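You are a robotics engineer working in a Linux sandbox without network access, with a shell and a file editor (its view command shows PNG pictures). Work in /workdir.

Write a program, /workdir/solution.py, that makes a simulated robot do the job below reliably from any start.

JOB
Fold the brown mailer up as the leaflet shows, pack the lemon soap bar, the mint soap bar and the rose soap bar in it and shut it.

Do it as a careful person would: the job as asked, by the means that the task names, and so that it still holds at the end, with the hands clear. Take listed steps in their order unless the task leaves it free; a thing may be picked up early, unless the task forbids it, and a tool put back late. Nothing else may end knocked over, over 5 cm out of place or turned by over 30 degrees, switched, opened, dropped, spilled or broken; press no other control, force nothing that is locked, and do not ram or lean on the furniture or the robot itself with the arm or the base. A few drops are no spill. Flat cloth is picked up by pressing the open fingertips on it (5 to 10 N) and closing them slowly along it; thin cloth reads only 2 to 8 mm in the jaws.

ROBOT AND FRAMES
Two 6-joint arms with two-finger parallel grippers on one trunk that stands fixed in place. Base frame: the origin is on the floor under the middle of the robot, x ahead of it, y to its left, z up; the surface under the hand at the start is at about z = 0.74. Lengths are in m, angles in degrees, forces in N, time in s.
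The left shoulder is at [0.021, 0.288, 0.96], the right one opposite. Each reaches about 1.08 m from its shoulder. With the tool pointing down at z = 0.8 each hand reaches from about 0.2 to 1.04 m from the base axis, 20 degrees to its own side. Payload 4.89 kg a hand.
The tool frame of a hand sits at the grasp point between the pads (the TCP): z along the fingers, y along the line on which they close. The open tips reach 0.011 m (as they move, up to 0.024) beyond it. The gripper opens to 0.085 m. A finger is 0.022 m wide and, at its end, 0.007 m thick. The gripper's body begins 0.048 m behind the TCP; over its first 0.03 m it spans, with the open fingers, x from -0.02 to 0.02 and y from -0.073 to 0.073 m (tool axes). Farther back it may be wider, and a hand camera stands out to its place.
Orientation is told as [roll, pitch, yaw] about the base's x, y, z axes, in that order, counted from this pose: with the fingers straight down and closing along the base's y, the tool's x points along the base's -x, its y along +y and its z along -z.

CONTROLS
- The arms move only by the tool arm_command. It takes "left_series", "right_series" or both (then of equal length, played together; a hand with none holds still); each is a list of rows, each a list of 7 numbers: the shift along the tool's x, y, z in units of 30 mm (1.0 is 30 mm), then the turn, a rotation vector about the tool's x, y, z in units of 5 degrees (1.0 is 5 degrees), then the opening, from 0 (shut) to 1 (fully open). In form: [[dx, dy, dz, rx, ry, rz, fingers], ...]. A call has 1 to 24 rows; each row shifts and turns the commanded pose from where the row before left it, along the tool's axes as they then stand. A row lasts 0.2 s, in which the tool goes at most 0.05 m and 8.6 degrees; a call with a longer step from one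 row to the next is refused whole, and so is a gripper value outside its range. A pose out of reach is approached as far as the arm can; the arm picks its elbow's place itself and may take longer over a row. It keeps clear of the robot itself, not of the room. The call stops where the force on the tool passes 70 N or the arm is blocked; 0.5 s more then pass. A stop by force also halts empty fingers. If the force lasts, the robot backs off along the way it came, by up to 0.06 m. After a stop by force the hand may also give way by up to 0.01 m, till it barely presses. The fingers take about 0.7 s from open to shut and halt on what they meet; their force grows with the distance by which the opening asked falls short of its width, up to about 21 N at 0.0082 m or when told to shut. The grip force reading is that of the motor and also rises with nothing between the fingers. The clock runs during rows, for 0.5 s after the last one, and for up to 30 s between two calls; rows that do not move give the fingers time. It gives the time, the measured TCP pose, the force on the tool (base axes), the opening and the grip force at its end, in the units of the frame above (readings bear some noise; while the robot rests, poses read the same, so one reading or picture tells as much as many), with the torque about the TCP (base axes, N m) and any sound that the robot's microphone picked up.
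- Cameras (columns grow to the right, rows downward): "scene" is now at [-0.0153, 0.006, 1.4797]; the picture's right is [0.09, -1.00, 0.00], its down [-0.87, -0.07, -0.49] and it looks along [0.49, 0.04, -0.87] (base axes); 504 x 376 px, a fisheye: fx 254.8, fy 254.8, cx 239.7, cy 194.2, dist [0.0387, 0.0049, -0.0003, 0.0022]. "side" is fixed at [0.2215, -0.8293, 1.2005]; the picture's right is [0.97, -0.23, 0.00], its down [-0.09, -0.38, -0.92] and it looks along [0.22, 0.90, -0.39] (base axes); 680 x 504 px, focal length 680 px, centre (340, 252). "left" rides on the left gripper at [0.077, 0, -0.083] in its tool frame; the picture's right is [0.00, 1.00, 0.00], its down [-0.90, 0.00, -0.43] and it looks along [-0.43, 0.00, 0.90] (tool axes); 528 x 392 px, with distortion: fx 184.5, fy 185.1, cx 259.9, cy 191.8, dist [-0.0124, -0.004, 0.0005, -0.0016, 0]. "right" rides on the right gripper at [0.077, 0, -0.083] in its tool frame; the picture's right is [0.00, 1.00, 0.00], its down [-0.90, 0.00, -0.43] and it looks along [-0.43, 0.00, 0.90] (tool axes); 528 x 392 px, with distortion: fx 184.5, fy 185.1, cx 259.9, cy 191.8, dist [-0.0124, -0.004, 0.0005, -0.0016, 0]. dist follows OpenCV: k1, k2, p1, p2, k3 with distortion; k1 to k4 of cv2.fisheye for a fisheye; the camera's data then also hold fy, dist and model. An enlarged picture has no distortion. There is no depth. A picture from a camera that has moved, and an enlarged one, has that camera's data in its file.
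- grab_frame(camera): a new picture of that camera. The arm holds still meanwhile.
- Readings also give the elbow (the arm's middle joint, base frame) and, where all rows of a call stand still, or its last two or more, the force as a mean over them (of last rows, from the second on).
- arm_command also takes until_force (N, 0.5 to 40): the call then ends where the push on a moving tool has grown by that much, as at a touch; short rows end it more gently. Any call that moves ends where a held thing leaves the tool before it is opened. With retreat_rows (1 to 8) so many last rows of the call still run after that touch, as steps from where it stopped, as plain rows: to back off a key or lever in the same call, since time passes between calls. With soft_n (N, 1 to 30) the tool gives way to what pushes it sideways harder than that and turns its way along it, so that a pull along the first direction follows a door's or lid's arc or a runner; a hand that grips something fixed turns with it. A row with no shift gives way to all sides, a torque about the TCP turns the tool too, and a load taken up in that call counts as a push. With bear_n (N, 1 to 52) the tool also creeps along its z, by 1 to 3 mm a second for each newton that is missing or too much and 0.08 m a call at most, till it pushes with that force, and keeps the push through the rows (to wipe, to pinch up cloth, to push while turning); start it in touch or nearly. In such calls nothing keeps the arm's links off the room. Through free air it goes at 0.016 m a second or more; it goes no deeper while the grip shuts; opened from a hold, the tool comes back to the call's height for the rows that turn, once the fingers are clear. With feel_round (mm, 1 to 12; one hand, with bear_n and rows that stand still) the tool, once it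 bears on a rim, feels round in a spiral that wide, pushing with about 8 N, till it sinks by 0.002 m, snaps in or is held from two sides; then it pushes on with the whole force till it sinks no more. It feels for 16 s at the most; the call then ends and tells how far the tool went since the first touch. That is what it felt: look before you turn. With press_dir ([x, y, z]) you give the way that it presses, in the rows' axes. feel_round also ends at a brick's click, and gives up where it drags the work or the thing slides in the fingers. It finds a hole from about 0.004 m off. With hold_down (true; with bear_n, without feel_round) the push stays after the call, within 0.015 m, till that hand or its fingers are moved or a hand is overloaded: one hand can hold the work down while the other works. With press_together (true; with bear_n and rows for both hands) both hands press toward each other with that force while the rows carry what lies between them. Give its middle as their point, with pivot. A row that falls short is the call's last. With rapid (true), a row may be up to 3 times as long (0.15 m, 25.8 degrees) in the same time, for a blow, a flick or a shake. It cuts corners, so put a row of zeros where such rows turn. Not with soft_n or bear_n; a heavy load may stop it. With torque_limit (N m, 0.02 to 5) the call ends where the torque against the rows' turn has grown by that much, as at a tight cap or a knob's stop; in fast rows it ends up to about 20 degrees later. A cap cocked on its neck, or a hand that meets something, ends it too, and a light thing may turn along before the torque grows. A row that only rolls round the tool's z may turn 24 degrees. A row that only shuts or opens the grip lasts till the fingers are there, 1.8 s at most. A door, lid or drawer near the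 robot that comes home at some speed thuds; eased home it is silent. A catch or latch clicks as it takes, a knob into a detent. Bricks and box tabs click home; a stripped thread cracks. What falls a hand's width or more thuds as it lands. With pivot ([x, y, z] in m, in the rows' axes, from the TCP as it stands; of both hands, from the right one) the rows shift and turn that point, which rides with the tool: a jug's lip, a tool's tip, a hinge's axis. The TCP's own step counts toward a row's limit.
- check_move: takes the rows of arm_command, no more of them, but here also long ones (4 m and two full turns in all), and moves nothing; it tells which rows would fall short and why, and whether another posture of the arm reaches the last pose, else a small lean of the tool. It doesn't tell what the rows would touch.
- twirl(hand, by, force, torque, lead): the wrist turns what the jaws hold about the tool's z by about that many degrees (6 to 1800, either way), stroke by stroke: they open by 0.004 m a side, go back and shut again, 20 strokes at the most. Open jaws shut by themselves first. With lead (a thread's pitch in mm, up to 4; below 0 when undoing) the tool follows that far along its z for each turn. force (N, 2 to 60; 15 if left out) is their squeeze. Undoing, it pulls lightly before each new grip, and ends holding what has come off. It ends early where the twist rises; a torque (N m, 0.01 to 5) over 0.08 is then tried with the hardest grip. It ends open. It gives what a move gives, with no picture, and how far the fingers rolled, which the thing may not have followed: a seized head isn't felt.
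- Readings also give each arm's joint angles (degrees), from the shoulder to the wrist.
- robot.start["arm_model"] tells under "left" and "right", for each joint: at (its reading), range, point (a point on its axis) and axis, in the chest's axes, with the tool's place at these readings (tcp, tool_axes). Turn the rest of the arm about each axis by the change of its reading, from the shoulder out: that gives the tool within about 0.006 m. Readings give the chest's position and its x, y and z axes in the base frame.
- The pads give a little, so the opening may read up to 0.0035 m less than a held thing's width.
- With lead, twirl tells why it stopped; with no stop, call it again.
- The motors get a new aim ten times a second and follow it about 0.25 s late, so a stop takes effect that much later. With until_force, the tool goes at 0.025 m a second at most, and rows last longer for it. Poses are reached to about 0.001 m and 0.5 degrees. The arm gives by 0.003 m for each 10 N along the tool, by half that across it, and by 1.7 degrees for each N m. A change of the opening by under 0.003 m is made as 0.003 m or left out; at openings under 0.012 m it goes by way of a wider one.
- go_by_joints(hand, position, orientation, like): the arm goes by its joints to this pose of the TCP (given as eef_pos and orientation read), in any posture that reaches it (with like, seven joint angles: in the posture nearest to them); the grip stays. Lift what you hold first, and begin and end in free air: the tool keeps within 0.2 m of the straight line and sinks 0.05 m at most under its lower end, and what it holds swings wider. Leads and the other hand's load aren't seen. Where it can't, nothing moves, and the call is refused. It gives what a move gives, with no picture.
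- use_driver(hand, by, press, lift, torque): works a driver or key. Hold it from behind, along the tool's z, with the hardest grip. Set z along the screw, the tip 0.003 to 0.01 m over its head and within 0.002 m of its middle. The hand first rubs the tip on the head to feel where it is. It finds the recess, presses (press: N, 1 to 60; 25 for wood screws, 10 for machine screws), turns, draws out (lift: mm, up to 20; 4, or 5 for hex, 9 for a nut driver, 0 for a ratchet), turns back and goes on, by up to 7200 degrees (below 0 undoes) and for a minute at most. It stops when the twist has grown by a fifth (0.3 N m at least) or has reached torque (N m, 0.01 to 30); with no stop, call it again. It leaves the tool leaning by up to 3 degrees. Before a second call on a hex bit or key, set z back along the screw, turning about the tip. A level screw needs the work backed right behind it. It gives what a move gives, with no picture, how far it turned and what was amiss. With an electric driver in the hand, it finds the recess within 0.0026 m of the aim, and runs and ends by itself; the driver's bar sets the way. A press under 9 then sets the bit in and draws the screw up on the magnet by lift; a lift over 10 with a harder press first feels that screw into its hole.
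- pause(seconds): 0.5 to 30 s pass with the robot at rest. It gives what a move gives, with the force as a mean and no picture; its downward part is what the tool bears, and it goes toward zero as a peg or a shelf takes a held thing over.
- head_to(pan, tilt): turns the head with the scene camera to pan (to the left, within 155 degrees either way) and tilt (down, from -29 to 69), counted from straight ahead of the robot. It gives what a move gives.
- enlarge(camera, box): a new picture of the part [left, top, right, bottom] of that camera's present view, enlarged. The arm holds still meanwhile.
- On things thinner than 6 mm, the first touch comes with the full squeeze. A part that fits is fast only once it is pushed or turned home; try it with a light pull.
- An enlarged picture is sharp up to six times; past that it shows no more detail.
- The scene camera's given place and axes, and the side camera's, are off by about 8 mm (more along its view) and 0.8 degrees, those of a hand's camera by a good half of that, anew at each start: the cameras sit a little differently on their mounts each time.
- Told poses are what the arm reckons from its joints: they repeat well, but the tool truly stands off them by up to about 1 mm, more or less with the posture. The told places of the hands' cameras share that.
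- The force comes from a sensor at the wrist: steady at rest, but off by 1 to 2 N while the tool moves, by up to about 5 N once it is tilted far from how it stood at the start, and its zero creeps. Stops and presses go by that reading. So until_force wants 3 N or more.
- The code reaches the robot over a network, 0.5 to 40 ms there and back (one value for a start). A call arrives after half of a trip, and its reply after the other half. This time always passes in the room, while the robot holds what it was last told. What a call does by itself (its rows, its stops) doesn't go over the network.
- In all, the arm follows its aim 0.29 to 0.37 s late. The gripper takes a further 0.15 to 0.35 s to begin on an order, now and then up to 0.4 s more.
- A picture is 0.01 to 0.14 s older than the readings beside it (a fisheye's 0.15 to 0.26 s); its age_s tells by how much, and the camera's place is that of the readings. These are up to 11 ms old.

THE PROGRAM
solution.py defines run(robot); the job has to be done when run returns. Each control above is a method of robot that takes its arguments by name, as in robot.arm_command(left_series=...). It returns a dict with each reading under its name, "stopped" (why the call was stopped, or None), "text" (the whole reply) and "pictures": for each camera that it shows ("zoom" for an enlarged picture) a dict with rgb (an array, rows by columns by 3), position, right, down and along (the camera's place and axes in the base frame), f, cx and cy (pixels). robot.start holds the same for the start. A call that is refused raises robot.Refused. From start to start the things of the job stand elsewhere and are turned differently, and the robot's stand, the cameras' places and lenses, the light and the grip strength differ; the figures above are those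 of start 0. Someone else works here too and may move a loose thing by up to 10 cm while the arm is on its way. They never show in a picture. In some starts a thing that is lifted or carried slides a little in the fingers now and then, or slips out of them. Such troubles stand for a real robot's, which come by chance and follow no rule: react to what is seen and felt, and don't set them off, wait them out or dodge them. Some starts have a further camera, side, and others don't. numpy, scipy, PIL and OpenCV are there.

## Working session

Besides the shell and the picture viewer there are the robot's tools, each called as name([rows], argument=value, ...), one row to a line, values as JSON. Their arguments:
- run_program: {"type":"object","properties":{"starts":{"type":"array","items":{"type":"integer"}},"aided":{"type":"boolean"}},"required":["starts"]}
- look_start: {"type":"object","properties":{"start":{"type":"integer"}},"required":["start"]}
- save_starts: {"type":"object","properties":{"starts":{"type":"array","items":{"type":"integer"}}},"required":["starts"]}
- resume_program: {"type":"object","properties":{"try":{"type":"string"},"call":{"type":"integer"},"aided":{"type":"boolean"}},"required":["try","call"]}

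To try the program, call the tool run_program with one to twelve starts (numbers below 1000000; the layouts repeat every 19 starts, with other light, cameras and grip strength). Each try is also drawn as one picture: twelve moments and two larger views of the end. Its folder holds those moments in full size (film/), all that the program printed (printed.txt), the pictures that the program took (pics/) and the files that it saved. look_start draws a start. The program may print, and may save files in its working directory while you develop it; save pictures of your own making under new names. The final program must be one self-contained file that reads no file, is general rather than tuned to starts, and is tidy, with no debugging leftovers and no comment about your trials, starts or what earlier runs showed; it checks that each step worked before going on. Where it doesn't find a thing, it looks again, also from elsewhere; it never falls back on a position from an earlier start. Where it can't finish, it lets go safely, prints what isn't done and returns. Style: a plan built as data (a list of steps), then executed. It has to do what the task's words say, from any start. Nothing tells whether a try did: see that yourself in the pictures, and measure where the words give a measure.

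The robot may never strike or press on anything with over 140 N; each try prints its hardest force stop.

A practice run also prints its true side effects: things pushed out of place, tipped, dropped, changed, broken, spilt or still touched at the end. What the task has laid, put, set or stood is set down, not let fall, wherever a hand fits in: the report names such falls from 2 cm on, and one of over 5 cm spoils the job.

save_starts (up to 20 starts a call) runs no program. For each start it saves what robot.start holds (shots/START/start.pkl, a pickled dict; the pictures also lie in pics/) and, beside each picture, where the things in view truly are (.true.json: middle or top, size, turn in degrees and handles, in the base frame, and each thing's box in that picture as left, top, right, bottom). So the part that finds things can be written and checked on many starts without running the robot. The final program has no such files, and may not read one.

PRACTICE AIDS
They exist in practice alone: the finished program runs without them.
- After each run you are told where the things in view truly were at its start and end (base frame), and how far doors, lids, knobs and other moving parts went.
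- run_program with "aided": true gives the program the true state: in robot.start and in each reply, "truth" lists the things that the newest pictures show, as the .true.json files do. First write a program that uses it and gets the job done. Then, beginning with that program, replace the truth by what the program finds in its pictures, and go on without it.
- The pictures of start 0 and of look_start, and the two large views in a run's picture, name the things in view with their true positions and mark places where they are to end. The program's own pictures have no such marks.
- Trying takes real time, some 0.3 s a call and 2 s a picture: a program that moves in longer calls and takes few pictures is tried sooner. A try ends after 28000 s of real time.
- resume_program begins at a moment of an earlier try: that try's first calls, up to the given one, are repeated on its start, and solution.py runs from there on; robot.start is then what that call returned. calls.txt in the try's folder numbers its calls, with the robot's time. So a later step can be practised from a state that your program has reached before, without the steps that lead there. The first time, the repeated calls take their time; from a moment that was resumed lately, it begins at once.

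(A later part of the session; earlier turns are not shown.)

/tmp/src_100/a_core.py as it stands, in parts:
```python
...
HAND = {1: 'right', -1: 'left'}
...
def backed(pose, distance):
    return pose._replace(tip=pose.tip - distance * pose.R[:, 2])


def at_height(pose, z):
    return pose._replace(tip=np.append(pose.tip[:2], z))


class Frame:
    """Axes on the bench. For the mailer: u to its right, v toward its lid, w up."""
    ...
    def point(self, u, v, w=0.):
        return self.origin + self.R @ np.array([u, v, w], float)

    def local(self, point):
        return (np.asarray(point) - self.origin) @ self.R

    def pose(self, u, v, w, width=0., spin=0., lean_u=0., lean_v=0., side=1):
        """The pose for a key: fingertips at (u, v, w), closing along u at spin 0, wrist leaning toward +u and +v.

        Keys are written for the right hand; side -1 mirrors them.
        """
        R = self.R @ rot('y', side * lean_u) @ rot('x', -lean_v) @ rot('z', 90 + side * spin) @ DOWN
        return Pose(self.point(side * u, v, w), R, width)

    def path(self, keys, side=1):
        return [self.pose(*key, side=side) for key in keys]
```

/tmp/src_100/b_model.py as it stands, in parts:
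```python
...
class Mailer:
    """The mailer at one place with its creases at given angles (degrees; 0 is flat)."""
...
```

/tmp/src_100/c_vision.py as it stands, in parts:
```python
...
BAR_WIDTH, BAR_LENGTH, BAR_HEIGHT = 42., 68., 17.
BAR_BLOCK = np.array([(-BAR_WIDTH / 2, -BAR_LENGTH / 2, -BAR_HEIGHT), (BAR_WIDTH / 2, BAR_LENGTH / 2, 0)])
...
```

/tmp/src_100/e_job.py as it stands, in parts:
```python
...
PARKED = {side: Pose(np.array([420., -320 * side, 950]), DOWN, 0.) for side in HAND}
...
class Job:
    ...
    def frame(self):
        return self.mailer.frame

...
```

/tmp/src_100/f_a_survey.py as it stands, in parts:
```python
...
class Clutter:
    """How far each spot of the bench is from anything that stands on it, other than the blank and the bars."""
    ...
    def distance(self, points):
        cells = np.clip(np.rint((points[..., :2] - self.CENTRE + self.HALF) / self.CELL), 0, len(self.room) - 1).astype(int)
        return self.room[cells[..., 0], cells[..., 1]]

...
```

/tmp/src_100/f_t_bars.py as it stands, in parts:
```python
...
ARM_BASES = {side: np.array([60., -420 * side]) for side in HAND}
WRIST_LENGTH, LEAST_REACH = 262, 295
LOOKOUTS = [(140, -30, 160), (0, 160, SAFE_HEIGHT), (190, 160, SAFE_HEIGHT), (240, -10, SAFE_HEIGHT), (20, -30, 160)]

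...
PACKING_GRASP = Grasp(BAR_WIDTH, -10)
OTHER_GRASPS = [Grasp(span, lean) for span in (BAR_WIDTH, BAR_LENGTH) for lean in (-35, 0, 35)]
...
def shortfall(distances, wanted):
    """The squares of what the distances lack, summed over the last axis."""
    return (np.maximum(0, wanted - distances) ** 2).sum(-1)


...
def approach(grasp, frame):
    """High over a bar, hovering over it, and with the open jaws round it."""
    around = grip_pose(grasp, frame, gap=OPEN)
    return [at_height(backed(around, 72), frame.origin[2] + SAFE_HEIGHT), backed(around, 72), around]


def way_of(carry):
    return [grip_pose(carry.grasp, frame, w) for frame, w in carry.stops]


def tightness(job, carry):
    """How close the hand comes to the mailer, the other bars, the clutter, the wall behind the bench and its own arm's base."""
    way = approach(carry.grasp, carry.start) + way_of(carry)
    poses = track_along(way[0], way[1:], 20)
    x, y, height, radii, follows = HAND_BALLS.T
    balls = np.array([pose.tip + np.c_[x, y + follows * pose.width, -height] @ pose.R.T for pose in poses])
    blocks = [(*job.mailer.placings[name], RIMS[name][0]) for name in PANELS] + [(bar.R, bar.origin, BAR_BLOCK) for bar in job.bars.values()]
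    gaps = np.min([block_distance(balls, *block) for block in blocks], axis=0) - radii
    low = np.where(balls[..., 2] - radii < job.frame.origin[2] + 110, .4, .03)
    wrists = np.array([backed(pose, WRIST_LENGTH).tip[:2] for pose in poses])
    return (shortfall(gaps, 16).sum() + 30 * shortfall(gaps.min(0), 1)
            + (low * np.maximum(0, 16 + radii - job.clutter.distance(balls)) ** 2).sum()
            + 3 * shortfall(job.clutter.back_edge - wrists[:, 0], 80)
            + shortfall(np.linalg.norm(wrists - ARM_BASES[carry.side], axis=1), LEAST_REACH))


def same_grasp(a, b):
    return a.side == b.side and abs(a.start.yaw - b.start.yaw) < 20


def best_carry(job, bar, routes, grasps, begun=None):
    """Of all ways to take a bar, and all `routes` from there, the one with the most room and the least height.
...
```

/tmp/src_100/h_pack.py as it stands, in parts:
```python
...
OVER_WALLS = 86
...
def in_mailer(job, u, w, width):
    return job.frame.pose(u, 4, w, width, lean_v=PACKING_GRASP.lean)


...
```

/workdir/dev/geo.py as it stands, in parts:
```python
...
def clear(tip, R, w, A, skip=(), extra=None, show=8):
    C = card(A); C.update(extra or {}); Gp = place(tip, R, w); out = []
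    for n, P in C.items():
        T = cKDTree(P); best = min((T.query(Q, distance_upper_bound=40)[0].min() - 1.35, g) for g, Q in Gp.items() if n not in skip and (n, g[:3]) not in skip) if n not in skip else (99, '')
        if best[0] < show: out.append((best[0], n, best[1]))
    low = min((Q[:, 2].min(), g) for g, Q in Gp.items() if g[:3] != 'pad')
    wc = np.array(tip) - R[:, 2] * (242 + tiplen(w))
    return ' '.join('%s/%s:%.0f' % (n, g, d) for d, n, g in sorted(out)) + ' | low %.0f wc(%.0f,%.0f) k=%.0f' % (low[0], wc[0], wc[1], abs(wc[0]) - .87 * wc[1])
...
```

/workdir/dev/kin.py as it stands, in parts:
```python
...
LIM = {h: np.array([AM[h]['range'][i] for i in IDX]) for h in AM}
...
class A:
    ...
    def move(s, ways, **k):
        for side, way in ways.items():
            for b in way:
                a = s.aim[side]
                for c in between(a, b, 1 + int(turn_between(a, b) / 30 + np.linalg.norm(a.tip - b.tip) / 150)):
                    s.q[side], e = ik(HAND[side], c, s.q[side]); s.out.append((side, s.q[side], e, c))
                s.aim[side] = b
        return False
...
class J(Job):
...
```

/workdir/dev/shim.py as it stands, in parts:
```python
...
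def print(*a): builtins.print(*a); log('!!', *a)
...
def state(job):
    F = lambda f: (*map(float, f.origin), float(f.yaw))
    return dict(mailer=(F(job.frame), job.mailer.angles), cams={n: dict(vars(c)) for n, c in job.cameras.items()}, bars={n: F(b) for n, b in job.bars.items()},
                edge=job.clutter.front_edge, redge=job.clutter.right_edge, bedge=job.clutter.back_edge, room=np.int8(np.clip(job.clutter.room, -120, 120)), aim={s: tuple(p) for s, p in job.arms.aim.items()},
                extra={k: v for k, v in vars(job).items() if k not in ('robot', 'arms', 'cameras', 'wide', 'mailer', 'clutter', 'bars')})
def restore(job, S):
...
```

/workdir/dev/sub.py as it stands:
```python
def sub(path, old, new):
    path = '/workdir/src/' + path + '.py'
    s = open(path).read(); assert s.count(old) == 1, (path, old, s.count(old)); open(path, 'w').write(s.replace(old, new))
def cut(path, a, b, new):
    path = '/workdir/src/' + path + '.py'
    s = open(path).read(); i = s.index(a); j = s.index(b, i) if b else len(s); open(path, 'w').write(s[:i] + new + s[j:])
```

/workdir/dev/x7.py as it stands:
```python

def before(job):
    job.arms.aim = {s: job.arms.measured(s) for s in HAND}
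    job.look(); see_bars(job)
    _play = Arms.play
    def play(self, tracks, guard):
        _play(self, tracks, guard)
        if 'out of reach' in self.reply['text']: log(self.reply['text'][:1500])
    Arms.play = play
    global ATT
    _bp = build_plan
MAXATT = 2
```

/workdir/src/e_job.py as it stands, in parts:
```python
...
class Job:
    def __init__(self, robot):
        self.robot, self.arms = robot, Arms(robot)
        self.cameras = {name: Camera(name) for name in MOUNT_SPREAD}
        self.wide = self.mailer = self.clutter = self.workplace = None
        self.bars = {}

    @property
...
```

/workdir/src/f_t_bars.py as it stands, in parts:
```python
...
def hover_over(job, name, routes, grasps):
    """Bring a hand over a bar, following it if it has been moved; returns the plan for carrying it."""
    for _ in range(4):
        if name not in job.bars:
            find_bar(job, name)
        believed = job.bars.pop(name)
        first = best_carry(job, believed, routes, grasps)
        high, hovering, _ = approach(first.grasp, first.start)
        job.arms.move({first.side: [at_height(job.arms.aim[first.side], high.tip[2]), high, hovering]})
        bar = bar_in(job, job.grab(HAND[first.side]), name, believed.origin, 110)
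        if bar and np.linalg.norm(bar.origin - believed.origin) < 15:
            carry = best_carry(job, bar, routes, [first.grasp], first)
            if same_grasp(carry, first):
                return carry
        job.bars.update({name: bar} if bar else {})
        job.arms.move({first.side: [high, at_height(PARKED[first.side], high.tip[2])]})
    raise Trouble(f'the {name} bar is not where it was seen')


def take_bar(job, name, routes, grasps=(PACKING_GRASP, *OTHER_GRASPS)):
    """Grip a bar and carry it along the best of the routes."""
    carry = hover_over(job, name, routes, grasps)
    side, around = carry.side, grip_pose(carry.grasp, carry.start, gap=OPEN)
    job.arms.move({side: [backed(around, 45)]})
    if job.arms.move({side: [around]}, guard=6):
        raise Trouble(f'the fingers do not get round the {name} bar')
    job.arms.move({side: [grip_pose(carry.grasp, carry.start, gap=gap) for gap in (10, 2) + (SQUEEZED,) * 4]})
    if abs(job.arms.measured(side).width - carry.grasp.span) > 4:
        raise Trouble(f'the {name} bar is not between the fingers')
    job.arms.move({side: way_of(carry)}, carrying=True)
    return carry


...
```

```bash
cd /workdir; cat > dev/sweep.py <<'E'
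"""kinematic check of carries for bars lying anywhere round the box"""
import sys; sys.argv, ARGS = sys.argv[:1], sys.argv[1:]
exec(open('/workdir/dev/kin.py').read().split("PLACES =")[0])
from multiprocessing import Pool
def load(f):
    S = pickle.load(open(f, 'rb')); j = J((0, 0, 0)); j.mailer = Mailer(Frame(*S['mailer'][0]), S['mailer'][1]); j.bars = {}; j.failed = []
    j.clutter = Clutter.__new__(Clutter); j.clutter.room = np.float32(S['room']); j.clutter.front_edge = S['edge']; j.clutter.right_edge = S['redge']; j.clutter.back_edge = S['bedge']
    return j
def one(seed):
    r = np.random.default_rng(seed); f = FILES[seed % len(FILES)]; j = load(f)
    while True:
        u, v, yaw = r.uniform(-300, 300), r.uniform(-160, 260), r.uniform(-90, 90)
        bar = Frame(*j.frame.point(u, v, BAR_HEIGHT), yaw); c = np.array([bar.point(a, b) for a in (-21, 0, 21) for b in (-34, -17, 0, 17, 34)]) if BAR_BLOCK[1, 0] < BAR_BLOCK[1, 1] else np.array([bar.point(b, a) for a in (-21, 0, 21) for b in (-34, -17, 0, 17, 34)])
        if (abs(j.frame.local(c)[:, :2]) > (100, 56)).any(1).all() and j.clutter.distance(c).min() > 0 and bar.origin[0] > j.clutter.front_edge + 5 and (abs(u) > 100 or v < 0): break
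    c = best_carry(j, bar, partial(routes_to_mailer, j), (PACKING_GRASP, *OTHER_GRASPS))
    high, hov, around = approach(c.grasp, c.start); a = j.arms
    a.move({c.side: [at_height(a.aim[c.side], high.tip[2]), high, hov, around] + way_of(c)})
    if c.grasp == PACKING_GRASP: a.move({c.side: [in_mailer(j, 0, OVER_WALLS, 34)]})
    else: a.move({c.side: approach(c.grasp, c.stops[-1][0])[1::-1] + [PARKED[c.side]]})
    Q = np.array([x[1] for x in a.out]); L = LIM[HAND[c.side]]; m = np.minimum(Q - L[:, 0], L[:, 1] - Q).min(0); e = max(x[2] for x in a.out)
    return f[14:26], int(u), int(v), int(yaw), c.side, tuple(c.grasp), int(c.start.yaw), int(tightness(j, c)), int(m.argmin()) + 1, int(m.min()), round(e, 3)
FILES = sorted(glob.glob('/workdir/runs/096_*/s12.pkl')) + ['/workdir/runs/101_start318/s12.pkl']
if __name__ == '__main__':
    with Pool() as p: R = p.map(one, range(int(ARGS[0])), 4)
    bad = [r for r in R if r[-2] < 3 or r[-1] > .01]
    print(len(R), 'bad', len(bad), 'tight>3000:', sum(r[7] > 3000 for r in R), LIM['left'].tolist())
    for r in bad[:40]: print(r)
E
nproc; time python3 dev/sweep.py 400
```

```text
2multiprocessing.pool.RemoteTraceback: 
"""
Traceback (most recent call last):
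  File "/workdir/dev/sweep.py", line 10, in one
    r = np.random.default_rng(seed); f = FILES[seed % len(FILES)]; j = load(f)
                                                                       ~~~~^^^
  File "/workdir/dev/sweep.py", line 7, in load
    j.clutter = Clutter.__new__(Clutter); j.clutter.room = np.float32(S['room']); j.clutter.front_edge = S['edge']; j.clutter.right_edge = S['redge']; j.clutter.back_edge = S['bedge']
                                                                                                                                                                             ~^^^^^^^^^
KeyError: 'bedge'
"""

The above exception was the direct cause of the following exception:

Traceback (most recent call last):
  File "/workdir/dev/sweep.py", line 24, in <module>
    with Pool() as p: R = p.map(one, range(int(ARGS[0])), 4)
                          ~~~~~^^^^^^^^^^^^^^^^^^^^^^^^^^^^^
KeyError: 'bedge'

real	0m1.439s
user	0m2.234s
sys	0m0.083s
```

```bash
cd /workdir; sed -i "s/S\['bedge'\]/S.get('bedge', S['edge'] + 688)/" dev/sweep.py; grep -n "BAR_BLOCK =" src/*.py; time OMP_NUM_THREADS=1 python3 dev/sweep.py 400
```

```text
src/c_vision.py:6:BAR_BLOCK = np.array([(-BAR_WIDTH / 2, -BAR_LENGTH / 2, -BAR_HEIGHT), (BAR_WIDTH / 2, BAR_LENGTH / 2, 0)])
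400 bad 9 tight>3000: 14 [[-170.0, 170.0], [-95.0, 112.0], [2.0, 164.0], [-66.0, 273.0], [-170.0, 170.0], [-175.0, 175.0]]
('096_start263', 116, 109, -66, 1, (42.0, -10), -246, 9, 6, -7, np.float64(0.001))
('096_start252', 140, 40, 57, 1, (42.0, -35), 57, 7046, 3, 0, np.float64(0.001))
('096_start260', 69, -86, 20, 1, (68.0, 0), -249, 6024, 6, -25, np.float64(0.001))
('096_start249', -104, -79, -32, -1, (68.0, 0), 57, 3356, 6, -10, np.float64(0.001))
('096_start250', 140, 46, -76, 1, (68.0, -35), 13, 22016, 3, 1, np.float64(0.001))
('096_start252', 171, -87, -64, 1, (42.0, -10), -244, 47, 6, -5, np.float64(0.001))
('096_start260', 210, -137, -57, 1, (42.0, -10), -237, 447, 6, 2, np.float64(0.001))
('096_start247', -124, 106, 65, -1, (42.0, -10), 65, 522, 6, -5, np.float64(0.001))
('096_start248', 38, -104, -63, 1, (42.0, -10), -243, 754, 6, -26, np.float64(0.001))
real	1m48.984s
user	3m35.082s
sys	0m0.095s
```

```bash
cd /workdir; python3 - <<'E'
import sys; sys.path.insert(0, 'dev')
from sub import *
f = 'src/f_t_bars.py'
sub(f, "WRIST_LENGTH, LEAST_REACH = 262, 295\n", "WRIST_LENGTH, WRIST_OFFSET, LEAST_REACH, MOST_ROLL = 262, 134, 295, 160\n")
sub(f, '''def tightness(job, carry):
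    """How close the hand comes to the mailer, the other bars, the clutter, the wall behind the bench and its own arm's base."""
''', '''def strain(job, side, poses):
    """How close an arm comes to the wall behind the bench, to its own base and to the ends of its last joint."""
    wrists = np.array([backed(pose, WRIST_LENGTH).tip[:2] for pose in poses])
    x, y = (wrists - ARM_BASES[side]).T
    reaches = np.hypot(x, y)
    rolls = np.degrees([np.arctan2(-pose.R[0, 1], pose.R[1, 1]) for pose in poses] - np.arctan2(y, x) + side * WRIST_OFFSET / reaches)
    return 3 * shortfall(job.clutter.back_edge - wrists[:, 0], 80) + shortfall(reaches, LEAST_REACH) + 50 * shortfall(MOST_ROLL - abs(rolls), 0)


def tightness(job, carry):
    """How close the hand comes to the mailer, the other bars and the clutter, and the arm to its limits."""
''')
cut(f, "    wrists = np.array([backed(pose, WRIST_LENGTH).tip[:2] for pose in poses])\n    return (shortfall(gaps", "\n\ndef same_grasp", '''    return (shortfall(gaps, 16).sum() + 30 * shortfall(gaps.min(0), 1) + strain(job, carry.side, poses)
            + (low * np.maximum(0, 16 + radii - job.clutter.distance(balls)) ** 2).sum())
''')
E
sed -n 42,90p src/f_t_bars.py; cat dev/sub.py
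```

```text
    return [at_height(backed(around, 72), frame.origin[2] + SAFE_HEIGHT), backed(around, 72), around]


def way_of(carry):
    return [grip_pose(carry.grasp, frame, w) for frame, w in carry.stops]


def tightness(job, carry):
    """How close the hand comes to the mailer, the other bars, the clutter, the wall behind the bench and its own arm's base."""
    way = approach(carry.grasp, carry.start) + way_of(carry)
    poses = track_along(way[0], way[1:], 20)
    x, y, height, radii, follows = HAND_BALLS.T
    balls = np.array([pose.tip + np.c_[x, y + follows * pose.width, -height] @ pose.R.T for pose in poses])
    blocks = [(*job.mailer.placings[name], RIMS[name][0]) for name in PANELS] + [(bar.R, bar.origin, BAR_BLOCK) for bar in job.bars.values()]
    gaps = np.min([block_distance(balls, *block) for block in blocks], axis=0) - radii
    low = np.where(balls[..., 2] - radii < job.frame.origin[2] + 110, .4, .03)
    wrists = np.array([backed(pose, WRIST_LENGTH).tip[:2] for pose in poses])
    return (shortfall(gaps, 16).sum() + 30 * shortfall(gaps.min(0), 1)
            + (low * np.maximum(0, 16 + radii - job.clutter.distance(balls)) ** 2).sum()
            + 3 * shortfall(job.clutter.back_edge - wrists[:, 0], 80)
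            + shortfall(np.linalg.norm(wrists - ARM_BASES[carry.side], axis=1), LEAST_REACH))


def same_grasp(a, b):
    return a.side == b.side and abs(a.start.yaw - b.start.yaw) < 20


def best_carry(job, bar, routes, grasps, begun=None):
    """Of all ways to take a bar, and all `routes` from there, the one with the most room and the least height.

    The grasp of a `begun` carry is only given up for a clearly better one.
    """
    side = begun.side if begun else 1 if job.frame.local(bar.origin)[0] > 0 else -1
    best = np.inf, None
    for grasp in grasps:
        for yaw in (bar.yaw + 90 * (grasp.span == BAR_LENGTH)) % 180 - np.array([0, 180, 360]):
            start = Frame(*bar.origin[:2], job.frame.origin[2], yaw)
            for stops in routes(side, grasp, start) if abs(yaw + 90) < 160 else []:
                carry = Carry(side, grasp, start, stops)
                cost = 1500 * (grasp != PACKING_GRASP) + 3 * stops[0][1] + .5 * abs(yaw + 90) + .2 * sum(
                    np.linalg.norm(a.origin - b.origin) + abs(a.yaw - b.yaw) for (a, _), (b, _) in zip(stops, stops[1:]))
                cost += 400 * bool(begun and not same_grasp(carry, begun))
                if cost < best[0]:
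                    best = min(best, (cost + tightness(job, carry), carry), key=lambda plan: plan[0])
    return best[1]


def bar_in(job, picture, name, centre, distance):
    strength, bar = search_bar(picture, name, centre, distance, 1. if distance < 130 else 2.)
def sub(path, old, new):
    path = '/workdir/src/' + path + '.py'
    s = open(path).read(); assert s.count(old) == 1, (path, old, s.count(old)); open(path, 'w').write(s.replace(old, new))
def cut(path, a, b, new):
    path = '/workdir/src/' + path + '.py'
    s = open(path).read(); i = s.index(a); j = s.index(b, i) if b else len(s); open(path, 'w').write(s[:i] + new + s[j:])Traceback (most recent call last):
  File "<stdin>", line 4, in <module>
  File "/workdir/dev/sub.py", line 3, in sub
    s = open(path).read(); assert s.count(old) == 1, (path, old, s.count(old)); open(path, 'w').write(s.replace(old, new))
        ~~~~^^^^^^
FileNotFoundError: [Errno 2] No such file or directory: '/workdir/src/src/f_t_bars.py.py'
```

```bash
cd /workdir; python3 - <<'E'
import sys; sys.path.insert(0, 'dev')
from sub import *
f = 'f_t_bars'
sub(f, "WRIST_LENGTH, LEAST_REACH = 262, 295\n", "WRIST_LENGTH, WRIST_OFFSET, LEAST_REACH, MOST_ROLL = 262, 134, 295, 160\n")
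sub(f, '''def tightness(job, carry):
    """How close the hand comes to the mailer, the other bars, the clutter, the wall behind the bench and its own arm's base."""
''', '''def strain(job, side, poses):
    """How close an arm comes to the wall behind the bench, to its own base and to the ends of its last joint."""
    wrists = np.array([backed(pose, WRIST_LENGTH).tip[:2] for pose in poses])
    x, y = (wrists - ARM_BASES[side]).T
    reaches, yaws = np.hypot(x, y), np.array([np.arctan2(-pose.R[0, 1], pose.R[1, 1]) for pose in poses])
    rolls = np.degrees(yaws - np.arctan2(y, x) + side * WRIST_OFFSET / reaches)
    return (3 * shortfall(job.clutter.back_edge - wrists[:, 0], 80) + shortfall(reaches, LEAST_REACH)
            + 50 * shortfall(MOST_ROLL - abs(rolls), 0))


def tightness(job, carry):
    """How close the hand comes to the mailer, the other bars and the clutter, and the arm to its limits."""
''')
cut(f, "    wrists = np.array([backed(pose, WRIST_LENGTH).tip[:2] for pose in poses])\n    return (shortfall(gaps", "\n\ndef same_grasp", '''    return (shortfall(gaps, 16).sum() + 30 * shortfall(gaps.min(0), 1) + strain(job, carry.side, poses)
            + (low * np.maximum(0, 16 + radii - job.clutter.distance(balls)) ** 2).sum())
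''')
sub(f, "    return a.side == b.side and abs(a.start.yaw - b.start.yaw) < 20\n",
 "    return a[:2] == b[:2] and abs(a.start.yaw - b.start.yaw) < 20 and np.linalg.norm(a.start.origin - b.start.origin) < 15\n")
sub(f, '''    The grasp of a `begun` carry is only given up for a clearly better one.
''', '''    The grasp of a `begun` carry is only given up for a clearly better one; one that has failed here counts as worse.
''')
sub(f, '''                cost += 400 * bool(begun and not same_grasp(carry, begun))
''', '''                cost += 400 * bool(begun and not same_grasp(carry, begun))
                cost += 700 * sum(same_grasp(carry, tried) for tried in job.tried if tried is not begun)
''')
sub(f, '''        first = best_carry(job, believed, routes, grasps)
''', '''        first = best_carry(job, believed, routes, grasps)
        job.tried.append(first)
''')
sub(f, '''    job.arms.move({side: way_of(carry)}, carrying=True)
    return carry
''', '''    job.tried.clear()
    job.arms.move({side: way_of(carry)}, carrying=True)
    return carry
''')
sub('e_job', "        self.bars = {}\n", "        self.bars, self.tried = {}, []\n")
E
sed -i 's/j.failed = \[\]/j.tried = []/' dev/sweep.py
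time OMP_NUM_THREADS=1 python3 dev/sweep.py 400
```

```text
400 bad 2 tight>3000: 14 [[-170.0, 170.0], [-95.0, 112.0], [2.0, 164.0], [-66.0, 273.0], [-170.0, 170.0], [-175.0, 175.0]]
('096_start252', 140, 40, 57, 1, (42.0, -35), 57, 7046, 3, 0, np.float64(0.001))
('096_start250', 140, 46, -76, 1, (68.0, -35), 13, 22016, 3, 1, np.float64(0.001))
real	1m56.895s
user	3m51.561s
sys	0m0.104s
```

```bash
cd /workdir; python3 - <<'E'
import sys; sys.path.insert(0, 'dev')
from sub import *
f = 'f_t_bars'
sub(f, '''        if bar and np.linalg.norm(bar.origin - believed.origin) < 15:
            carry = best_carry(job, bar, routes, [first.grasp], first)
            if same_grasp(carry, first):
                return carry
''', '''        carry = bar and best_carry(job, bar, routes, [first.grasp], first)
        if carry and same_grasp(carry, first):
            return carry
''')
E
sed -i "s/'mailer', 'clutter', 'bars')/'mailer', 'clutter', 'bars', 'tried')/" dev/shim.py; sed -i 's/MAXATT = 2/MAXATT = 8/' dev/x7.py
dev/build resume=runs/101_start318/s12.pkl extra=dev/x7.py
```

```text
resume at call 227
```

resume_program(try="100_start318", call=265, aided=true)

```text
start 318: the program ran to its end; ended at 858 s after 130 calls; force stops 0; side effects: none; picture: runs/103_start318/film.png
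truly, at the start (base frame, m): brown mailer middle [0.379, 0.02, 0.741], turned -67.0 degrees; lemon soap bar middle [0.604, 0.319, 0.748], turned 86.0 degrees; brown mailer inside top [0.383, 0.022, 0.743], turned -67.0 degrees; mint soap bar middle [0.606, -0.097, 0.748], turned -102.0 degrees; rose soap bar middle [0.681, -0.2, 0.748], turned 7.0 degrees; filter housing middle [0.615, -0.353, 0.789], turned -90.0 degrees; filter housing middle [0.525, -0.353, 0.789], turned -90.0 degrees; filter housing middle [0.435, -0.353, 0.789], turned -90.0 degrees; silt cartridge middle [0.61, -0.435, 0.783], turned -90.0 degrees; mineral cartridge middle [0.53, -0.435, 0.783], turned -90.0 degrees; brown mailer right inner wall middle [0.455, -0.158, 0.741], turned to -0.0 degrees (shut 90.0, open 0.0); brown mailer right wall top middle [0.442, -0.127, 0.741], turned to -0.0 degrees (shut 90.0, open 0.0); carbon cartridge middle [0.45, -0.435, 0.783], turned -90.0 degrees; brown mailer right back ear middle [0.498, -0.051, 0.741], turned to 0.0 degrees (shut 90.0, open 0.0); brown mailer right outer wall middle [0.428, -0.095, 0.741], turned to -0.0 degrees (shut 90.0, open 0.0); brown mailer tuck flap middle [0.602, 0.115, 0.741], turned to -0.0 degrees (shut 90.0, open 0.0)
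truly, at the end (base frame, m): brown mailer middle [0.4, 0.051, 0.741], turned -82.0 degrees; lemon soap bar middle [0.397, 0.103, 0.751], turned 94.0 degrees; mint soap bar middle [0.412, -0.002, 0.751], turned -77.0 degrees; rose soap bar middle [0.406, 0.052, 0.751], turned -82.0 degrees; filter housing middle [0.435, -0.353, 0.789], turned -90.0 degrees; filter housing middle [0.525, -0.353, 0.789], turned -90.0 degrees; carbon cartridge middle [0.45, -0.435, 0.783], turned -90.0 degrees; red ringed valve middle [0.5, 0.38, 0.774], turned -90.0 degrees; spout ring middle [0.417, 0.405, 0.746], turned -90.0 degrees; mineral cartridge middle [0.53, -0.435, 0.783], turned -90.0 degrees; brown mailer left wall top middle [0.387, 0.141, 0.804], turned to 91.7 degrees (shut 90.0, open 0.0); blue ringed valve middle [0.5, 0.438, 0.774], turned -90.0 degrees; filter housing middle [0.615, -0.353, 0.789], turned -90.0 degrees; brown mailer left outer wall middle [0.387, 0.144, 0.773], turned to 89.6 degrees (shut 90.0, open 0.0); brown mailer left lid wing middle [0.389, 0.133, 0.78], turned to 89.0 degrees (shut 90.0, open 0.0); valve collar middle [0.405, 0.485, 0.754], turned -90.0 degrees
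truly, parts that move: brown mailer right inner wall turns from 90 (shut) to 0 (open) degrees: -0 at the start, -0 to 87 on the way, 87 at the end; brown mailer right wall top turns from 90 (shut) to 0 (open) degrees: -0 at the start, -0 to 93.1 on the way, 92.3 at the end; brown mailer right back ear turns from 90 (shut) to 0 (open) degrees: 0 at the start, 0 to 90.3 on the way, 90 at the end; brown mailer right outer wall turns from 90 (shut) to 0 (open) degrees: -0 at the start, -0 to 90.4 on the way, 89.6 at the end; brown mailer tuck flap turns from 90 (shut) to 0 (open) degrees: -0 at the start, -0.9 to 118.7 on the way, 89.6 at the end; brown mailer left lid wing turns from 90 (shut) to 0 (open) degrees: 0.3 at the start, 0.2 to 147.8 on the way, 89 at the end; brown mailer left wall top turns from 90 (shut) to 0 (open) degrees: 93.1 at the start, 91.7 to 93.1 on the way, 91.7 at the end; brown mailer left outer wall turns from 90 (shut) to 0 (open) degrees: 89.6 at the start, 89.6 to 90.4 on the way, 89.6 at the end
```

```bash
cd /workdir; awk '/^== 12/,/^== 13/' runs/103_start318/log.txt | cut -c1-200; dev/s
```

```text
== 12 pack the lemon soap bar (call 232, 565 s)
  carry -1 (42.0, -10) yaw -111 [[-131, -86, 86, -111], [-131, -86, 86, -1], [-180, -86, 86, -1], [-165, -14, 86, -81]] tight 1024 0.3s
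 233 l -137.1,-97.2,78.7 F 0,-0,0 w59.2 | BW=89 FW=91 LBE=90 LIW=86 LOW=90 LWT=93 M-0.5,-0.1/0.3 lemo(-133,-86,8/-28) mint(175,187,8/-20) rose(288,247,8/89)
  bar 235 lemon 0.27 at [-131.6  -86.3  -29.1] err [ 0. -1. -1.]
  carry -1 (42.0, -10) yaw -111 [[-131, -86, 86, -111], [-131, -86, 86, -1], [-180, -86, 86, -1], [-165, -14, 86, -81]] tight 1024 0.3s
 236 l -134.9,-92.6,51.2 F 0,-0,0 w59.2 | 
 237 l -131.5,-86.5,7.1 F 1,-1,-0 w59.2 | 
 238 l -131.3,-85.9,8.3 F 0,-0,-1 w42.0 | lemo(-132,-87,11/-29)
 240 l -165.0,-15.2,86.7 F 0,-1,-1 w42.0 | lemo(-165,-17,89/-0)
  fit 241 share 0.92 at [395.7  49.9 -81.8] err [-0.6  0.3  0.3] l2 tf-2 rlw-0 llw-0 0.1s
 242 l -25.5,3.9,86.1 F 0,0,-1 w42.0 | RIW=86 RWT=93 lemo(-25,3,88/1)
   (243 stopped in row 3 (left hand): the force on the tool changed by as much as w)
 243 l -26.0,4.4,9.4 F 1,-0,1 w42.0 | RBE=89 ROW=90 lemo(-26,3,12/1)
 244 l -25.9,3.8,34.8 F 0,-0,-1 w47.3 | 
 245 l -10.2,3.0,35.4 F -0,-0,-1 w25.2 | 
 246 l 9.9,3.2,39.8 F 0,-0,-1 | 
 247 r 101.9,-22.3,88.1 F 1,-1,0 | 
 248 r 96.9,-21.9,74.9 F 1,-1,0 | 
 249 r 96.5,-21.7,63.8 F 1,-6,29 | 
 250 l -16.0,2.8,40.2 F 1,-0,-1 | lemo(-52,5,11/-4)
  bar 255 lemon 0.19 at [-52.7   5.6  -5.2] err [ 0.7  0.9 -1. ]
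 256 l -199.9,-30.0,199.9 F 1,-1,-1 | M-0.5,0.3/-0.2
== 13 pack the mint soap bar (call 257, 616 s)
##### runs/103_start318
18 ALL BW=91 FW=91 L=90 LBE=90 LFE=89 LIW=86 LLW=89 LOW=90 LWT=93 RBE=89 RIW=86 RLW=89 ROW=90 RWT=93 TF=90
18 END 858.3
  worst err [0.9, 0.3] share 0.64 fmax (34.0, '13') clicks 0 gauges 88 88 37 90
```

```bash
cd /workdir; cat src/i_shut.py; cat src/c_vision.py | sed -n '/^def search_bar/,$p'
```

```text
# ---------------------------------------------------------------- wings, tuck flap and lid

LID_HINGE, LID_LENGTH = np.array([52.7, 64.15]), 99.7


def pad_offset(angle):
    """How far behind a bent panel a fingertip must aim for its pad to touch it."""
    return np.interp(angle, [0, 45, 80, 100], [12.5, 8, 7, 0])


def fold_wing(job, side):
    """One finger sweeps the wing round while the other backs the lid."""
    def key(angle, along=38, backing=None):
        c, s = cos_sin(angle)
        u, v = 87.8 + along * c + CARD / 2 * s, 53 - along * s + CARD / 2 * c + pad_offset(angle)
        width = 47 if backing is None else backing - v
        return u, v + width / 2, 108, width, -90, 60, 0

    u, v, *rest = key(0)
    job.hold(-side, ON_WALL)
    job.go(side, [(200, 0, 190, 47, 0, 10, 0), (190, 60, 190, 47, -90, 30, 0), (160, v + 12, 135, 47, -90, 44, 0), (u, v + 10, *rest)])
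    for keys in ([key(angle) for angle in (0, 15, 30, 45, 60, 75, 90, 100)], [key(112, 40, 58), key(124, 40, 56)],
                 [key(135, 40, 55)] + [key(150, 40, 55)] * 3):
        job.go(side, keys, step=10)
    job.arms.wait(CREASING_TIME)
    job.go(side, [key(130, 40, 57), key(112, 40, 59), key(100), key(85), key(70), (150, 50, 125, 47, -90, 44, 0),
                  (190, 40, 190, 30, -60, 25, 0), (200, -20, 180, 0, 0, 10, 0)])
    job.release(-side, ON_WALL)


def along_lid(start, angle, distance, out=0.):
    """From a point (v, w), a distance along a panel tipped forward by an angle, and `out` from its outer face's side."""
    c, s = cos_sin(angle)
    return start + distance * np.array([-s, c]) + out * np.array([c, s])


def on_flap(lid, flap, along, out=0.):
    return along_lid(along_lid(LID_HINGE, lid, LID_LENGTH), lid + flap, along, out)


def crease_flap(job, side):
    def clamp(lid, flap, width, along=20):
        return -20, *on_flap(lid, flap, along), width, 90, 0, -(lid + flap)

    job.hold(-side, ON_WALL)
    job.go(side, [(190, 0, 230, 45, 60, 0, 0), (120, 50, 250, 45, 90, 0, 0), clamp(0, 0, 45, 85), clamp(0, 0, 45, 40),
                  clamp(0, 0, 40), clamp(0, 0, 15)] + [clamp(0, 0, 0)] * 3)
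    if not 1.2 < job.arms.measured(side).width < 8:
        raise Trouble('the tuck flap is not between the fingers')
    job.go(side, [clamp(*angles, 0) for angles in ((-3, 12), (-6, 25), (-9, 38), (-13, 52), (-17, 66), (-21, 79))], step=14)
    job.arms.wait(10)
    job.go(side, [clamp(*angles, 0) for angles in ((-14, 68), (-7, 56), (-2, 45))], step=14)
    job.go(side, [clamp(-2, 45, 30)] * 3 + [clamp(-2, 45, 30, 80), (160, 0, 260, 20, 60, 0, -15)])
    job.release(-side, ON_WALL)


def shut_lid(job, side):
    """With the jaws astride of the lid's front corner, hold the flap in and bring the lid down; then press it home."""
    def corner(lid, flap, along, lean=0., gap=0., width=None):
        across = cos_sin(lean)
        front = on_flap(lid, flap, along, CARD / 2) + across * pad_offset(lid + flap - lean)
        width = width or ((on_flap(lid, flap, 0) - front) @ cos_sin(lid) + CARD / 2) / (across @ cos_sin(lid)) + gap
        return 15, *(front + across * width / 2), width, 90, 0, -lean

    def press(lid, width=56, lean=14, depth=0):
        return 15, *(along_lid(LID_HINGE, lid, 70, CARD / 2 - depth) - cos_sin(lean) * width / 2), width, 90, 0, -lean

    def closing(lid):
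        return corner(lid, 119, np.interp(lid, [9, 65], [42, 30]), .3 * lid)

    job.hold(-side, ON_WALL)
    first = corner(-8, 35, 48, width=56)
    job.go(side, [(170, 0, 262, 45, 60, 0, 0), (15, first[1], 262, 56, 90, 0, 0), first])
    job.go(side, [corner(*angles, 48, width=56) for angles in ((-2, 45), (4, 54), (8, 63), (10, 75), (10, 83), (10, 90))], step=10)
    job.go(side, [corner(9, 101, 45, gap=3), corner(9, 112, 42, 3), corner(9, 119, 42, 3)], step=6)
    job.go(side, [closing(lid) for lid in (15, 21, 28, 35, 42, 49, 55)], step=10)
    job.go(side, [closing(lid) for lid in (58, 60, 63, 65)] + [corner(69, 114, 25, 20), corner(73, 109, 21, 20, gap=2)], step=4)
    job.go(side, [press(lid, width, lean) for lid, width, lean in np.linspace((76, 41, 18), (81, 56, 14), 6) for _ in range(2)], step=3)
    job.go(side, [press(85), press(90)] + [press(90, depth=3)] * 3, step=6)
    job.arms.wait(1 if job.force(side)[2] > 9 else CREASING_TIME)
    job.go(side, [press(88), press(80), press(60)], step=10)
    job.go(side, [(60, -40, 200, 56, 70, 0, 0), (200, -30, 200, 20, 20, 0, 0)])
    job.release(-side, ON_WALL)
def search_bar(picture, name, centre, distance, cell):
    """Find the top of a soap bar: two coloured bands with a white label between them and pale ends beyond.

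    Returns how clearly the bands stand out, and a frame whose u runs across the bar.
    """
    size = round(42 / cell)
    view, grid = picture.top_view(centre, distance + size * cell, cell)
    view = view * CARD_COLOUR / picture.camera.card
    hue = np.float32(np.clip((view @ np.transpose(BAR_HUES[name])).min(2) / (view.mean(2) + 10), 0, .6))
    steps = (np.arange(6 * size + 3) - 3 * size - 1) * cell / 3
    x, y = np.meshgrid(steps, steps, indexing='ij')

    def mean_over(patch):
        patch = cv2.resize(np.float32(patch), (2 * size + 1,) * 2, interpolation=cv2.INTER_AREA)
        return cv2.matchTemplate(hue, patch / patch.sum(), cv2.TM_CCORR)

    results = []
    for yaw in np.arange(-180, 0, 3.):
        c, s = cos_sin(yaw)
        u, v = c * x + s * y, c * y - s * x
        sleeve, label = (abs(u) < 21) & (abs(v) < 21), (abs(u) < 18) & (abs(v) < 13)
        bands = np.min([mean_over(sleeve & (v * end > 13) & (u * side > 0)) for side in HAND for end in HAND], axis=0)
        contrast = bands - np.maximum(mean_over(label), mean_over((abs(u) < 18) & (abs(abs(v) - 28) < 5)))
        likeness = mean_over(sleeve & ~label) - mean_over(label | ~sleeve & (abs(u) < 27) & (abs(v) < 28))
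        _, best, _, (column, row) = cv2.minMaxLoc(likeness + 5 * np.minimum(contrast, 1.3 * BAR_SEEN))
        results.append((best, contrast[row, column], yaw, row + size, column + size))
    _, contrast, yaw, row, column = max(results)
    return contrast, Frame(*grid[row, column], yaw)
```

```bash
cd /workdir; dev/build final; awk 'length > 140 {print FILENAME": "FNR": "length}' src/*.py; wc -l solution.py; grep -n -i -E "start [0-9]|trial|debug|earlier run|layout|TODO|open\(" solution.py
```

```text
src/f_t_bars.py: 65: 141
src/f_u_room.py: 128: 141
src/g_fold.py: 101: 158
1543 solution.py
```

```bash
cd /workdir; sed -n 65p src/f_t_bars.py; sed -n 128p src/f_u_room.py; cat src/g_fold.py
```

```text
    blocks = [(*job.mailer.placings[name], RIMS[name][0]) for name in PANELS] + [(bar.R, bar.origin, BAR_BLOCK) for bar in job.bars.values()]
    holds = {side: hold._replace(depth=hold.depth + max(0, DRAG_PRESS - job.force(side)[2]) / ARM_STIFFNESS) for side, hold in holds.items()}


# ---------------------------------------------------------------- walls and ears
# Keys are (u, v, w, width, spin, lean_u, lean_v) for the right hand. Card springs back to about 0.6 of the angle
# that it was held at, so each crease is bent well past its aim and kept there for a while.

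CREASING_TIME = 12
HOME_PRESS, HARDEST_PRESS = 28, 53
DOUBLE_WALL = 86.2, 93.2

BESIDE_FRONT = Hold([(40, 40, 150, 0, 0, 25, 15), (-18, 28, 35, 0, 0, 25, 15)], (-18, 28, CARD, 0, 0, 25, 15), 10.7, -4)
ON_LID = Hold([(150, 70, 120, 0, 0, 15, -5), (20, 132, 40, 0, 0, 28, -14)], (20, 132, CARD, 0, 0, 28, -14), 9.7)
ON_SIDE = Hold([(192, 0, 110, 56, 90, 5, 0), (192, 0, 35, 56, 90, 5, 0)], (192, 0, CARD, 56, 90, 5, 0), 9.7)
ON_BASE = Hold([(110, -20, 170, 0, 37, 8, -4), (43, -10, 92, 0, 37, 14, -7), (30, -4, 40, 0, 37, 14, -7)],
               (21, 1, CARD, 0, 37, 14, -7), 6.7)

BACK_EAR = [(175, 36, 60, 85, 90, 10, -4), (163, 38, 24, 85, 90, 13, -7), (138, 38, 18, 85, 90, 18, -8),
            (139, 22, 25, 46, 90, 19, -9), (136, 9, 32, 32, 90, 15, -14), (127, 6, 36, 20, 90, 10, -21),
            (112, 9, 38, 14, 90, 7, -21), (97, 12, 37, 14, 90, 7, -20), (92, 15, 32, 14, 85, 9, -20),
            (85, 20, 23, 0, 58, 10, -20), (74, 23, 14, 0, 45, 10, -19), (63, 30, 13, 0, 45, 8, -20)]
FRONT_EAR = [(142, -100, 66, 0, 45, 8, 8), (137, -98, 18, 0, 45, 10, 8), (136, -64, 17, 0, 45, 14, 8),
             (130, -48, 16, 0, 45, 16, 8), (119, -35, 16, 0, 45, 18, 8), (104, -26, 15, 0, 45, 20, 9),
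             (88, -23, 15, 0, 45, 21, 10), (74, -22, 15, 0, 45, 20, 11), (61, -26, 15, 0, 45, 18, 12)]


def both(name, angle):
    return {part(side, name): angle for side in HAND}


def on_face(angle, along):
    """A point on the outer face of a panel bent up by an angle: how far out from the crease, and how high."""
    c, s = cos_sin(angle)
    return along * c + CARD / 2 * s, along * s + CARD / 2 * (1 - c)


def in_front(u, out, w, lean):
    """The key that puts the shut fingers' near edge that far out from the front wall's crease."""
    c, s = cos_sin(lean)
    return u, -51.7 - out - 11 * c, w - 11 * s, 0, 0, 0, -lean


def behind(u, out, w, lean, crease=51.7):
    """The same for the creases toward the lid."""
    c, s = cos_sin(lean)
    return u, crease + out + 7 * c, w - 7 * s, 0, 90, 0, lean


def lift_edge(job, side, key, length):
    """Raise the edge of a flat panel by pushing against it, which leaves it bent enough to get under."""
    def go(points):
        job.go(side, [key(out, w + level) for out, w in points])

    level, radius = job.feel_level(side, key(length - 12, CARD)), length - 4
    go([(length + 6, w) for w in (12, 6, 2, 0, -.6)] + [(length + gap, -.6) for gap in (5, 3, 1, -1, -4)])
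    go([(radius, w) for w in (.5, 2.5, 5)])
    radius -= np.clip((11 - abs(job.force(side)[1])) / 2.5, -2, 3)
    go([radius * cos_sin(angle) for angle in (6, 13, 21, 29, 36)])
    go([(radius + 1) * cos_sin(26), (radius + 3) * cos_sin(16), (length + 4, 12), (length + 4, 3.5)])


def fold_front_wall(job):
    length, side = 61.5, -job.nearer_hand(-130)

    def key(out, w, lean=-4):
        return in_front(28, out, w, lean)

    def under(angle):
        c, s = cos_sin(angle)
        return key(length * c + CARD / 2 * s - np.interp(angle, [45, 70], [2, 0]),
                   max(3, length * s - np.interp(angle, [55, 90], [7, 14])))

    over = [key(*on_face(angle, 48), lean) for angle, lean in ((105, 0), (120, 3), (135, 8), (146, 10), (156, 10))]
    job.hold(-side, BESIDE_FRONT)
    job.go(side, [(140, -100, 200, 0, 0, 0, 4), key(length - 12, 100)])
    lift_edge(job, side, key, length)
    job.go(side, [under(angle) for angle in (9, 18, 28, 40, 52, 64, 77, 90)] + over)
    job.arms.wait(CREASING_TIME)
    job.go(side, over[-2::-1] + [key(*on_face(90, 48), 3), key(*on_face(72, 48), 3), key(35, 60, 0), key(40, 110, 0),
                                 (150, -60, 170, 0, 10, 0, 0)])
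    job.release(-side, BESIDE_FRONT)


def raise_back(job):
    """Stand the tuck flap up, pinch it and draw lid and back wall up by it."""
    length, crease, side = 57, 214.2, job.nearer_hand(270)

    def key(out, w):
        return behind(-10, out, w, -8, crease)

    def far_pad(out, w, width):
        return -10, crease + out - width / 2, w, width, 90, 0, 0

    def pull(angle, width=0):
        out, w = 162.5 * cos_sin(angle)
        return -10, 51.7 + out, w + 33, width, 90, 0, 0

    edge = {angle: length * cos_sin(angle) for angle in (10, 20, 32, 45, 58, 70, 78)}
    job.hold(-side, ON_LID)
    job.go(side, [(170, 150, 130, 0, 70, 0, 0), (110, 260, 110, 0, 90, 0, -8), key(length - 12, 70)])
    lift_edge(job, side, key, length)
    job.go(side, [key(length + 11, 4), key(length + 11, 32)] + [far_pad(length + 5, 36, 70)] * 2 + [far_pad(length + 5, 12, 70), far_pad(length + 4, 4.5, 70)]
           + [far_pad(edge[angle][0] - 1, max(4.5, edge[angle][1] - 7), 70) for angle in (10, 20, 32, 45, 58)]
           + [far_pad(edge[70][0], 42, 50), far_pad(edge[78][0], 36, 25)] + [far_pad(0, 33, 0)] * 3)
    if not 1.2 < job.arms.measured(side).width < 8:
        raise Trouble('the tuck flap is not between the fingers')
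    job.release(-side, ON_LID)
    job.hold(-side, ON_SIDE, look=False)
    job.go(side, [pull(angle) for angle in (3, *range(10, 131, 10), 136)])
    job.arms.wait(4)
    job.go(side, [pull(angle) for angle in (125, 115, 105, 95, 85, 77)] + [pull(77, 30)] * 3
           + [raised(pull(77, 30), 60), (200, 60, 260, 0, 30, 0, 0)])
    job.release(-side, ON_SIDE)


def crease_back_wall(job):
    side = job.nearer_hand(270)
    over = [behind(-10, *on_face(angle, 48), lean)
            for angle, lean in ((66, 38), (80, 36), (92, 32), (106, 24), (122, 15), (136, 8), (146, 5), (157, 5))]
    job.hold(-side, ON_SIDE)
    job.go(side, [(210, 100, 250, 0, 60, 0, 0), (60, 175, 240, 0, 90, 0, 0), (-10, 180, 150, 0, 90, 0, 15),
                  (-10, 140, 60, 0, 90, 0, 25)] + over[:2])
    job.go(side, over[2:])
    job.arms.wait(CREASING_TIME)
    job.go(side, over[-2:0:-1] + [(-10, 125, 60, 0, 90, 0, 20), (10, 150, 80, 0, 90, 0, 5), (200, 150, 110, 0, 90, 0, 0),
                                  (230, 100, 200, 0, 60, 0, 0)])
    job.release(-side, ON_SIDE)


def fold_back_ear(job, side):
    job.hold(-side, ON_BASE)
    job.go(side, [(215, 20, 130, 40, 70, 0, 0)] + BACK_EAR[:3])
    job.go(side, BACK_EAR[3:5], step=8)
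    job.go(side, BACK_EAR[5:9], step=10)
    job.go(side, BACK_EAR[9:])
    job.arms.wait(CREASING_TIME)
    job.go(side, [BACK_EAR[-2], (88, 21, 14, 0, 45, 14, -17), (102, 20, 16, 0, 48, 14, -16), (122, 8, 20, 0, 45, 12, -12),
                  (155, -10, 40, 0, 45, 8, -4), (175, -25, 80, 0, 45, 6, 2), (230, -25, 150, 0, 30, 0, 0)])
    job.release(-side, ON_BASE)


def fold_front_ear(job, side):
    job.hold(-side, ON_BASE)
    job.go(side, [(190, -85, 130, 0, 45, 5, 8)] + FRONT_EAR[:7])
    job.go(side, FRONT_EAR[7:])
    job.arms.wait(CREASING_TIME)
    job.go(side, FRONT_EAR[-2:-5:-1] + [(125, -15, 20, 0, 45, 16, 4), (155, -10, 50, 0, 30, 10, 0), (200, -20, 150, 0, 0, 5, 0)])
    job.release(-side, ON_BASE)


def square_walls(job):
    """Push the front and back walls upright again: folding the ears leans them out."""
    side = job.nearer_hand(270)
    job.hold(-side, ON_BASE)
    job.go(side, [(150, -100, 130, 0, 0, 0, 0), in_front(60, 40, 90, 0), in_front(60, 40, 50, 0)]
           + [in_front(60, *on_face(angle, 52), 6) for angle in (70, 80, 88, 93)])
    job.go(side, [in_front(60, *on_face(80, 52), 6), in_front(60, 25, 55, 0), in_front(60, 25, 100, 0), (190, -40, 120, 0, 45, 0, 0)])
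    job.go(side, [(205, 40, 110, 0, 90, 0, 0), (205, 190, 110, 0, 90, 0, 10), (100, 200, 75, 0, 90, 0, 25), (40, 170, 60, 0, 90, 0, 35)]
           + [behind(40, *on_face(angle, 54), lean) for angle, lean in ((52, 44), (65, 40), (78, 34), (87, 32), (93, 32))])
    job.go(side, [behind(40, *on_face(80, 54), 32), (40, 125, 60, 0, 90, 0, 20), (60, 150, 80, 0, 90, 0, 5),
                  (205, 150, 110, 0, 90, 0, 0), (230, 100, 200, 0, 60, 0, 0)])
    job.release(-side, ON_BASE)


def astride(inner, outer, w, tilt=1.):
    """The key that has one pad at u = inner and the other at u = outer."""
    return (inner + outer) / 2, 33 * tilt - 12, w, outer - inner, 0, 0, -36 * tilt


def raise_side_wall(job, side):
    """Curl the far edge of the side up, carry it over until the outer wall stands, and get the jaws astride of it."""
    def go(points, lean):
        job.go(side, [(u + 7, -12, w + level, 0, 0, lean, 0) for u, w in points])

    job.go(side, [(217, -12, 130, 0, 0, -6, 0)])
    level = job.feel_level(side, (217, -12, CARD + .7, 0, 0, -6, 0))
    go([(233.5, 12), (233.5, 6), (233.5, 2.5), (233, .7), (232, .1), (230.5, .1), (227.5, .1), (225.5, .1), (224, .1)], -6)
    go([(224, 1.5), (224, 3), (223.6, 6), (222.2, 12), (219, 22), (213, 33), (205, 44), (197, 52), (187, 59)], -6)
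    go([(202, 48), (215, 38), (228, 28), (236, 20)], -6)
    go([(236, 4)], 8)
    job.go(side, [(u + 7, -12, w, 0, 0, np.interp(u, [88, 110, 133, 154], [0, 4, 4, 8]), 0) for u, w in (
        (223, 5), (217, 12), (210, 21), (200, 33), (187, 48), (172, 63), (154, 76), (133, 86), (110, 92), (88, 95), (66, 96), (47, 92))])
    job.go(side, [astride(54, outer, 92, 0) for outer in (66, 78, 90, 102, 102, 102)] + [astride(53, 102, 78, .2)], step=10)


def catch_side_wall(job, side, angle):
    """Get the jaws astride of a side that has sprung back to an angle, and stand it up again."""
    def key(angle, along):
        c, s = cos_sin(angle)
        return 93 + along * c - 15 * s, -12, along * s + 15 * c, 48, 0, 90 - angle, 0

    job.go(side, [(220, -12, 180, 48, 0, 10, 0), key(angle - 10, 130)])
    job.go(side, [key(turned, 64) for turned in np.linspace(angle - 10, 90, 6)], step=10)


def press_tab_home(job, side):
    """Squeeze the inner wall against the outer one and press both down; returns whether the tab clicks."""
    clicks = job.arms.clicks
    job.go(side, [astride(75, 97, 29), astride(78, 97, 27)] + [astride(82, 97, 25)] * 2 + [astride(*DOUBLE_WALL, 24)] * 3)
    for w in range(12, -13, -4):
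        enough = HOME_PRESS if job.arms.clicks > clicks else HARDEST_PRESS
        job.go(side, [astride(*DOUBLE_WALL, w)] * 2, step=3)
        if job.force(side)[2] > enough:
            break
    job.go(side, [astride(*DOUBLE_WALL, 14)])
    return job.arms.clicks > clicks


def roll_side_wall(job, side):
    """Roll the inner wall in and lock it. The jaws stay narrower than that wall, so that it cannot slip past the inner pad."""
    job.go(side, [astride(52, 101, 66, .4), astride(52, 100, 56, .6), astride(53, 98, 48, .8)], step=10)
    if job.arms.measured(side).width > 54 or job.force(side)[2] > 14:
        job.go(side, [astride(48, 118, 66, .6)] * 3 + [astride(48, 118, 130, 0)], step=10)
        return
    job.go(side, [astride(62, 97, 39), astride(70, 97, 33)], step=10)
    # The box must be free to line itself up between the jaws.
    job.go(-side, [raised(ON_BASE.spot, 7)])
    for _ in range(ATTEMPTS):
        if press_tab_home(job, side):
            break
        job.go(side, [astride(79, 97, 16)] * 3 + [astride(72, 97, 31)] * 2, step=10)
    else:
        job.go(-side, [raised(ON_BASE.spot, -ON_BASE.depth)], step=4)
    job.go(side, [astride(79, 100, 16)] * 3 + [astride(79, 100, 50, .6), astride(79, 100, 90, 0)])


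def fold_side(job, side):
    angle = job.mailer.angles[part(side, 'outer wall')]
    job.hold(-side, ON_BASE)
    if angle < 20:
        raise_side_wall(job, side)
    else:
        catch_side_wall(job, side, angle)
    roll_side_wall(job, side)
    job.go(side, [(110, -12, 135, 20, 0, 0, 0), (200, -20, 180, 0, 0, 0, 0)])
    job.release(-side, ON_BASE)
```

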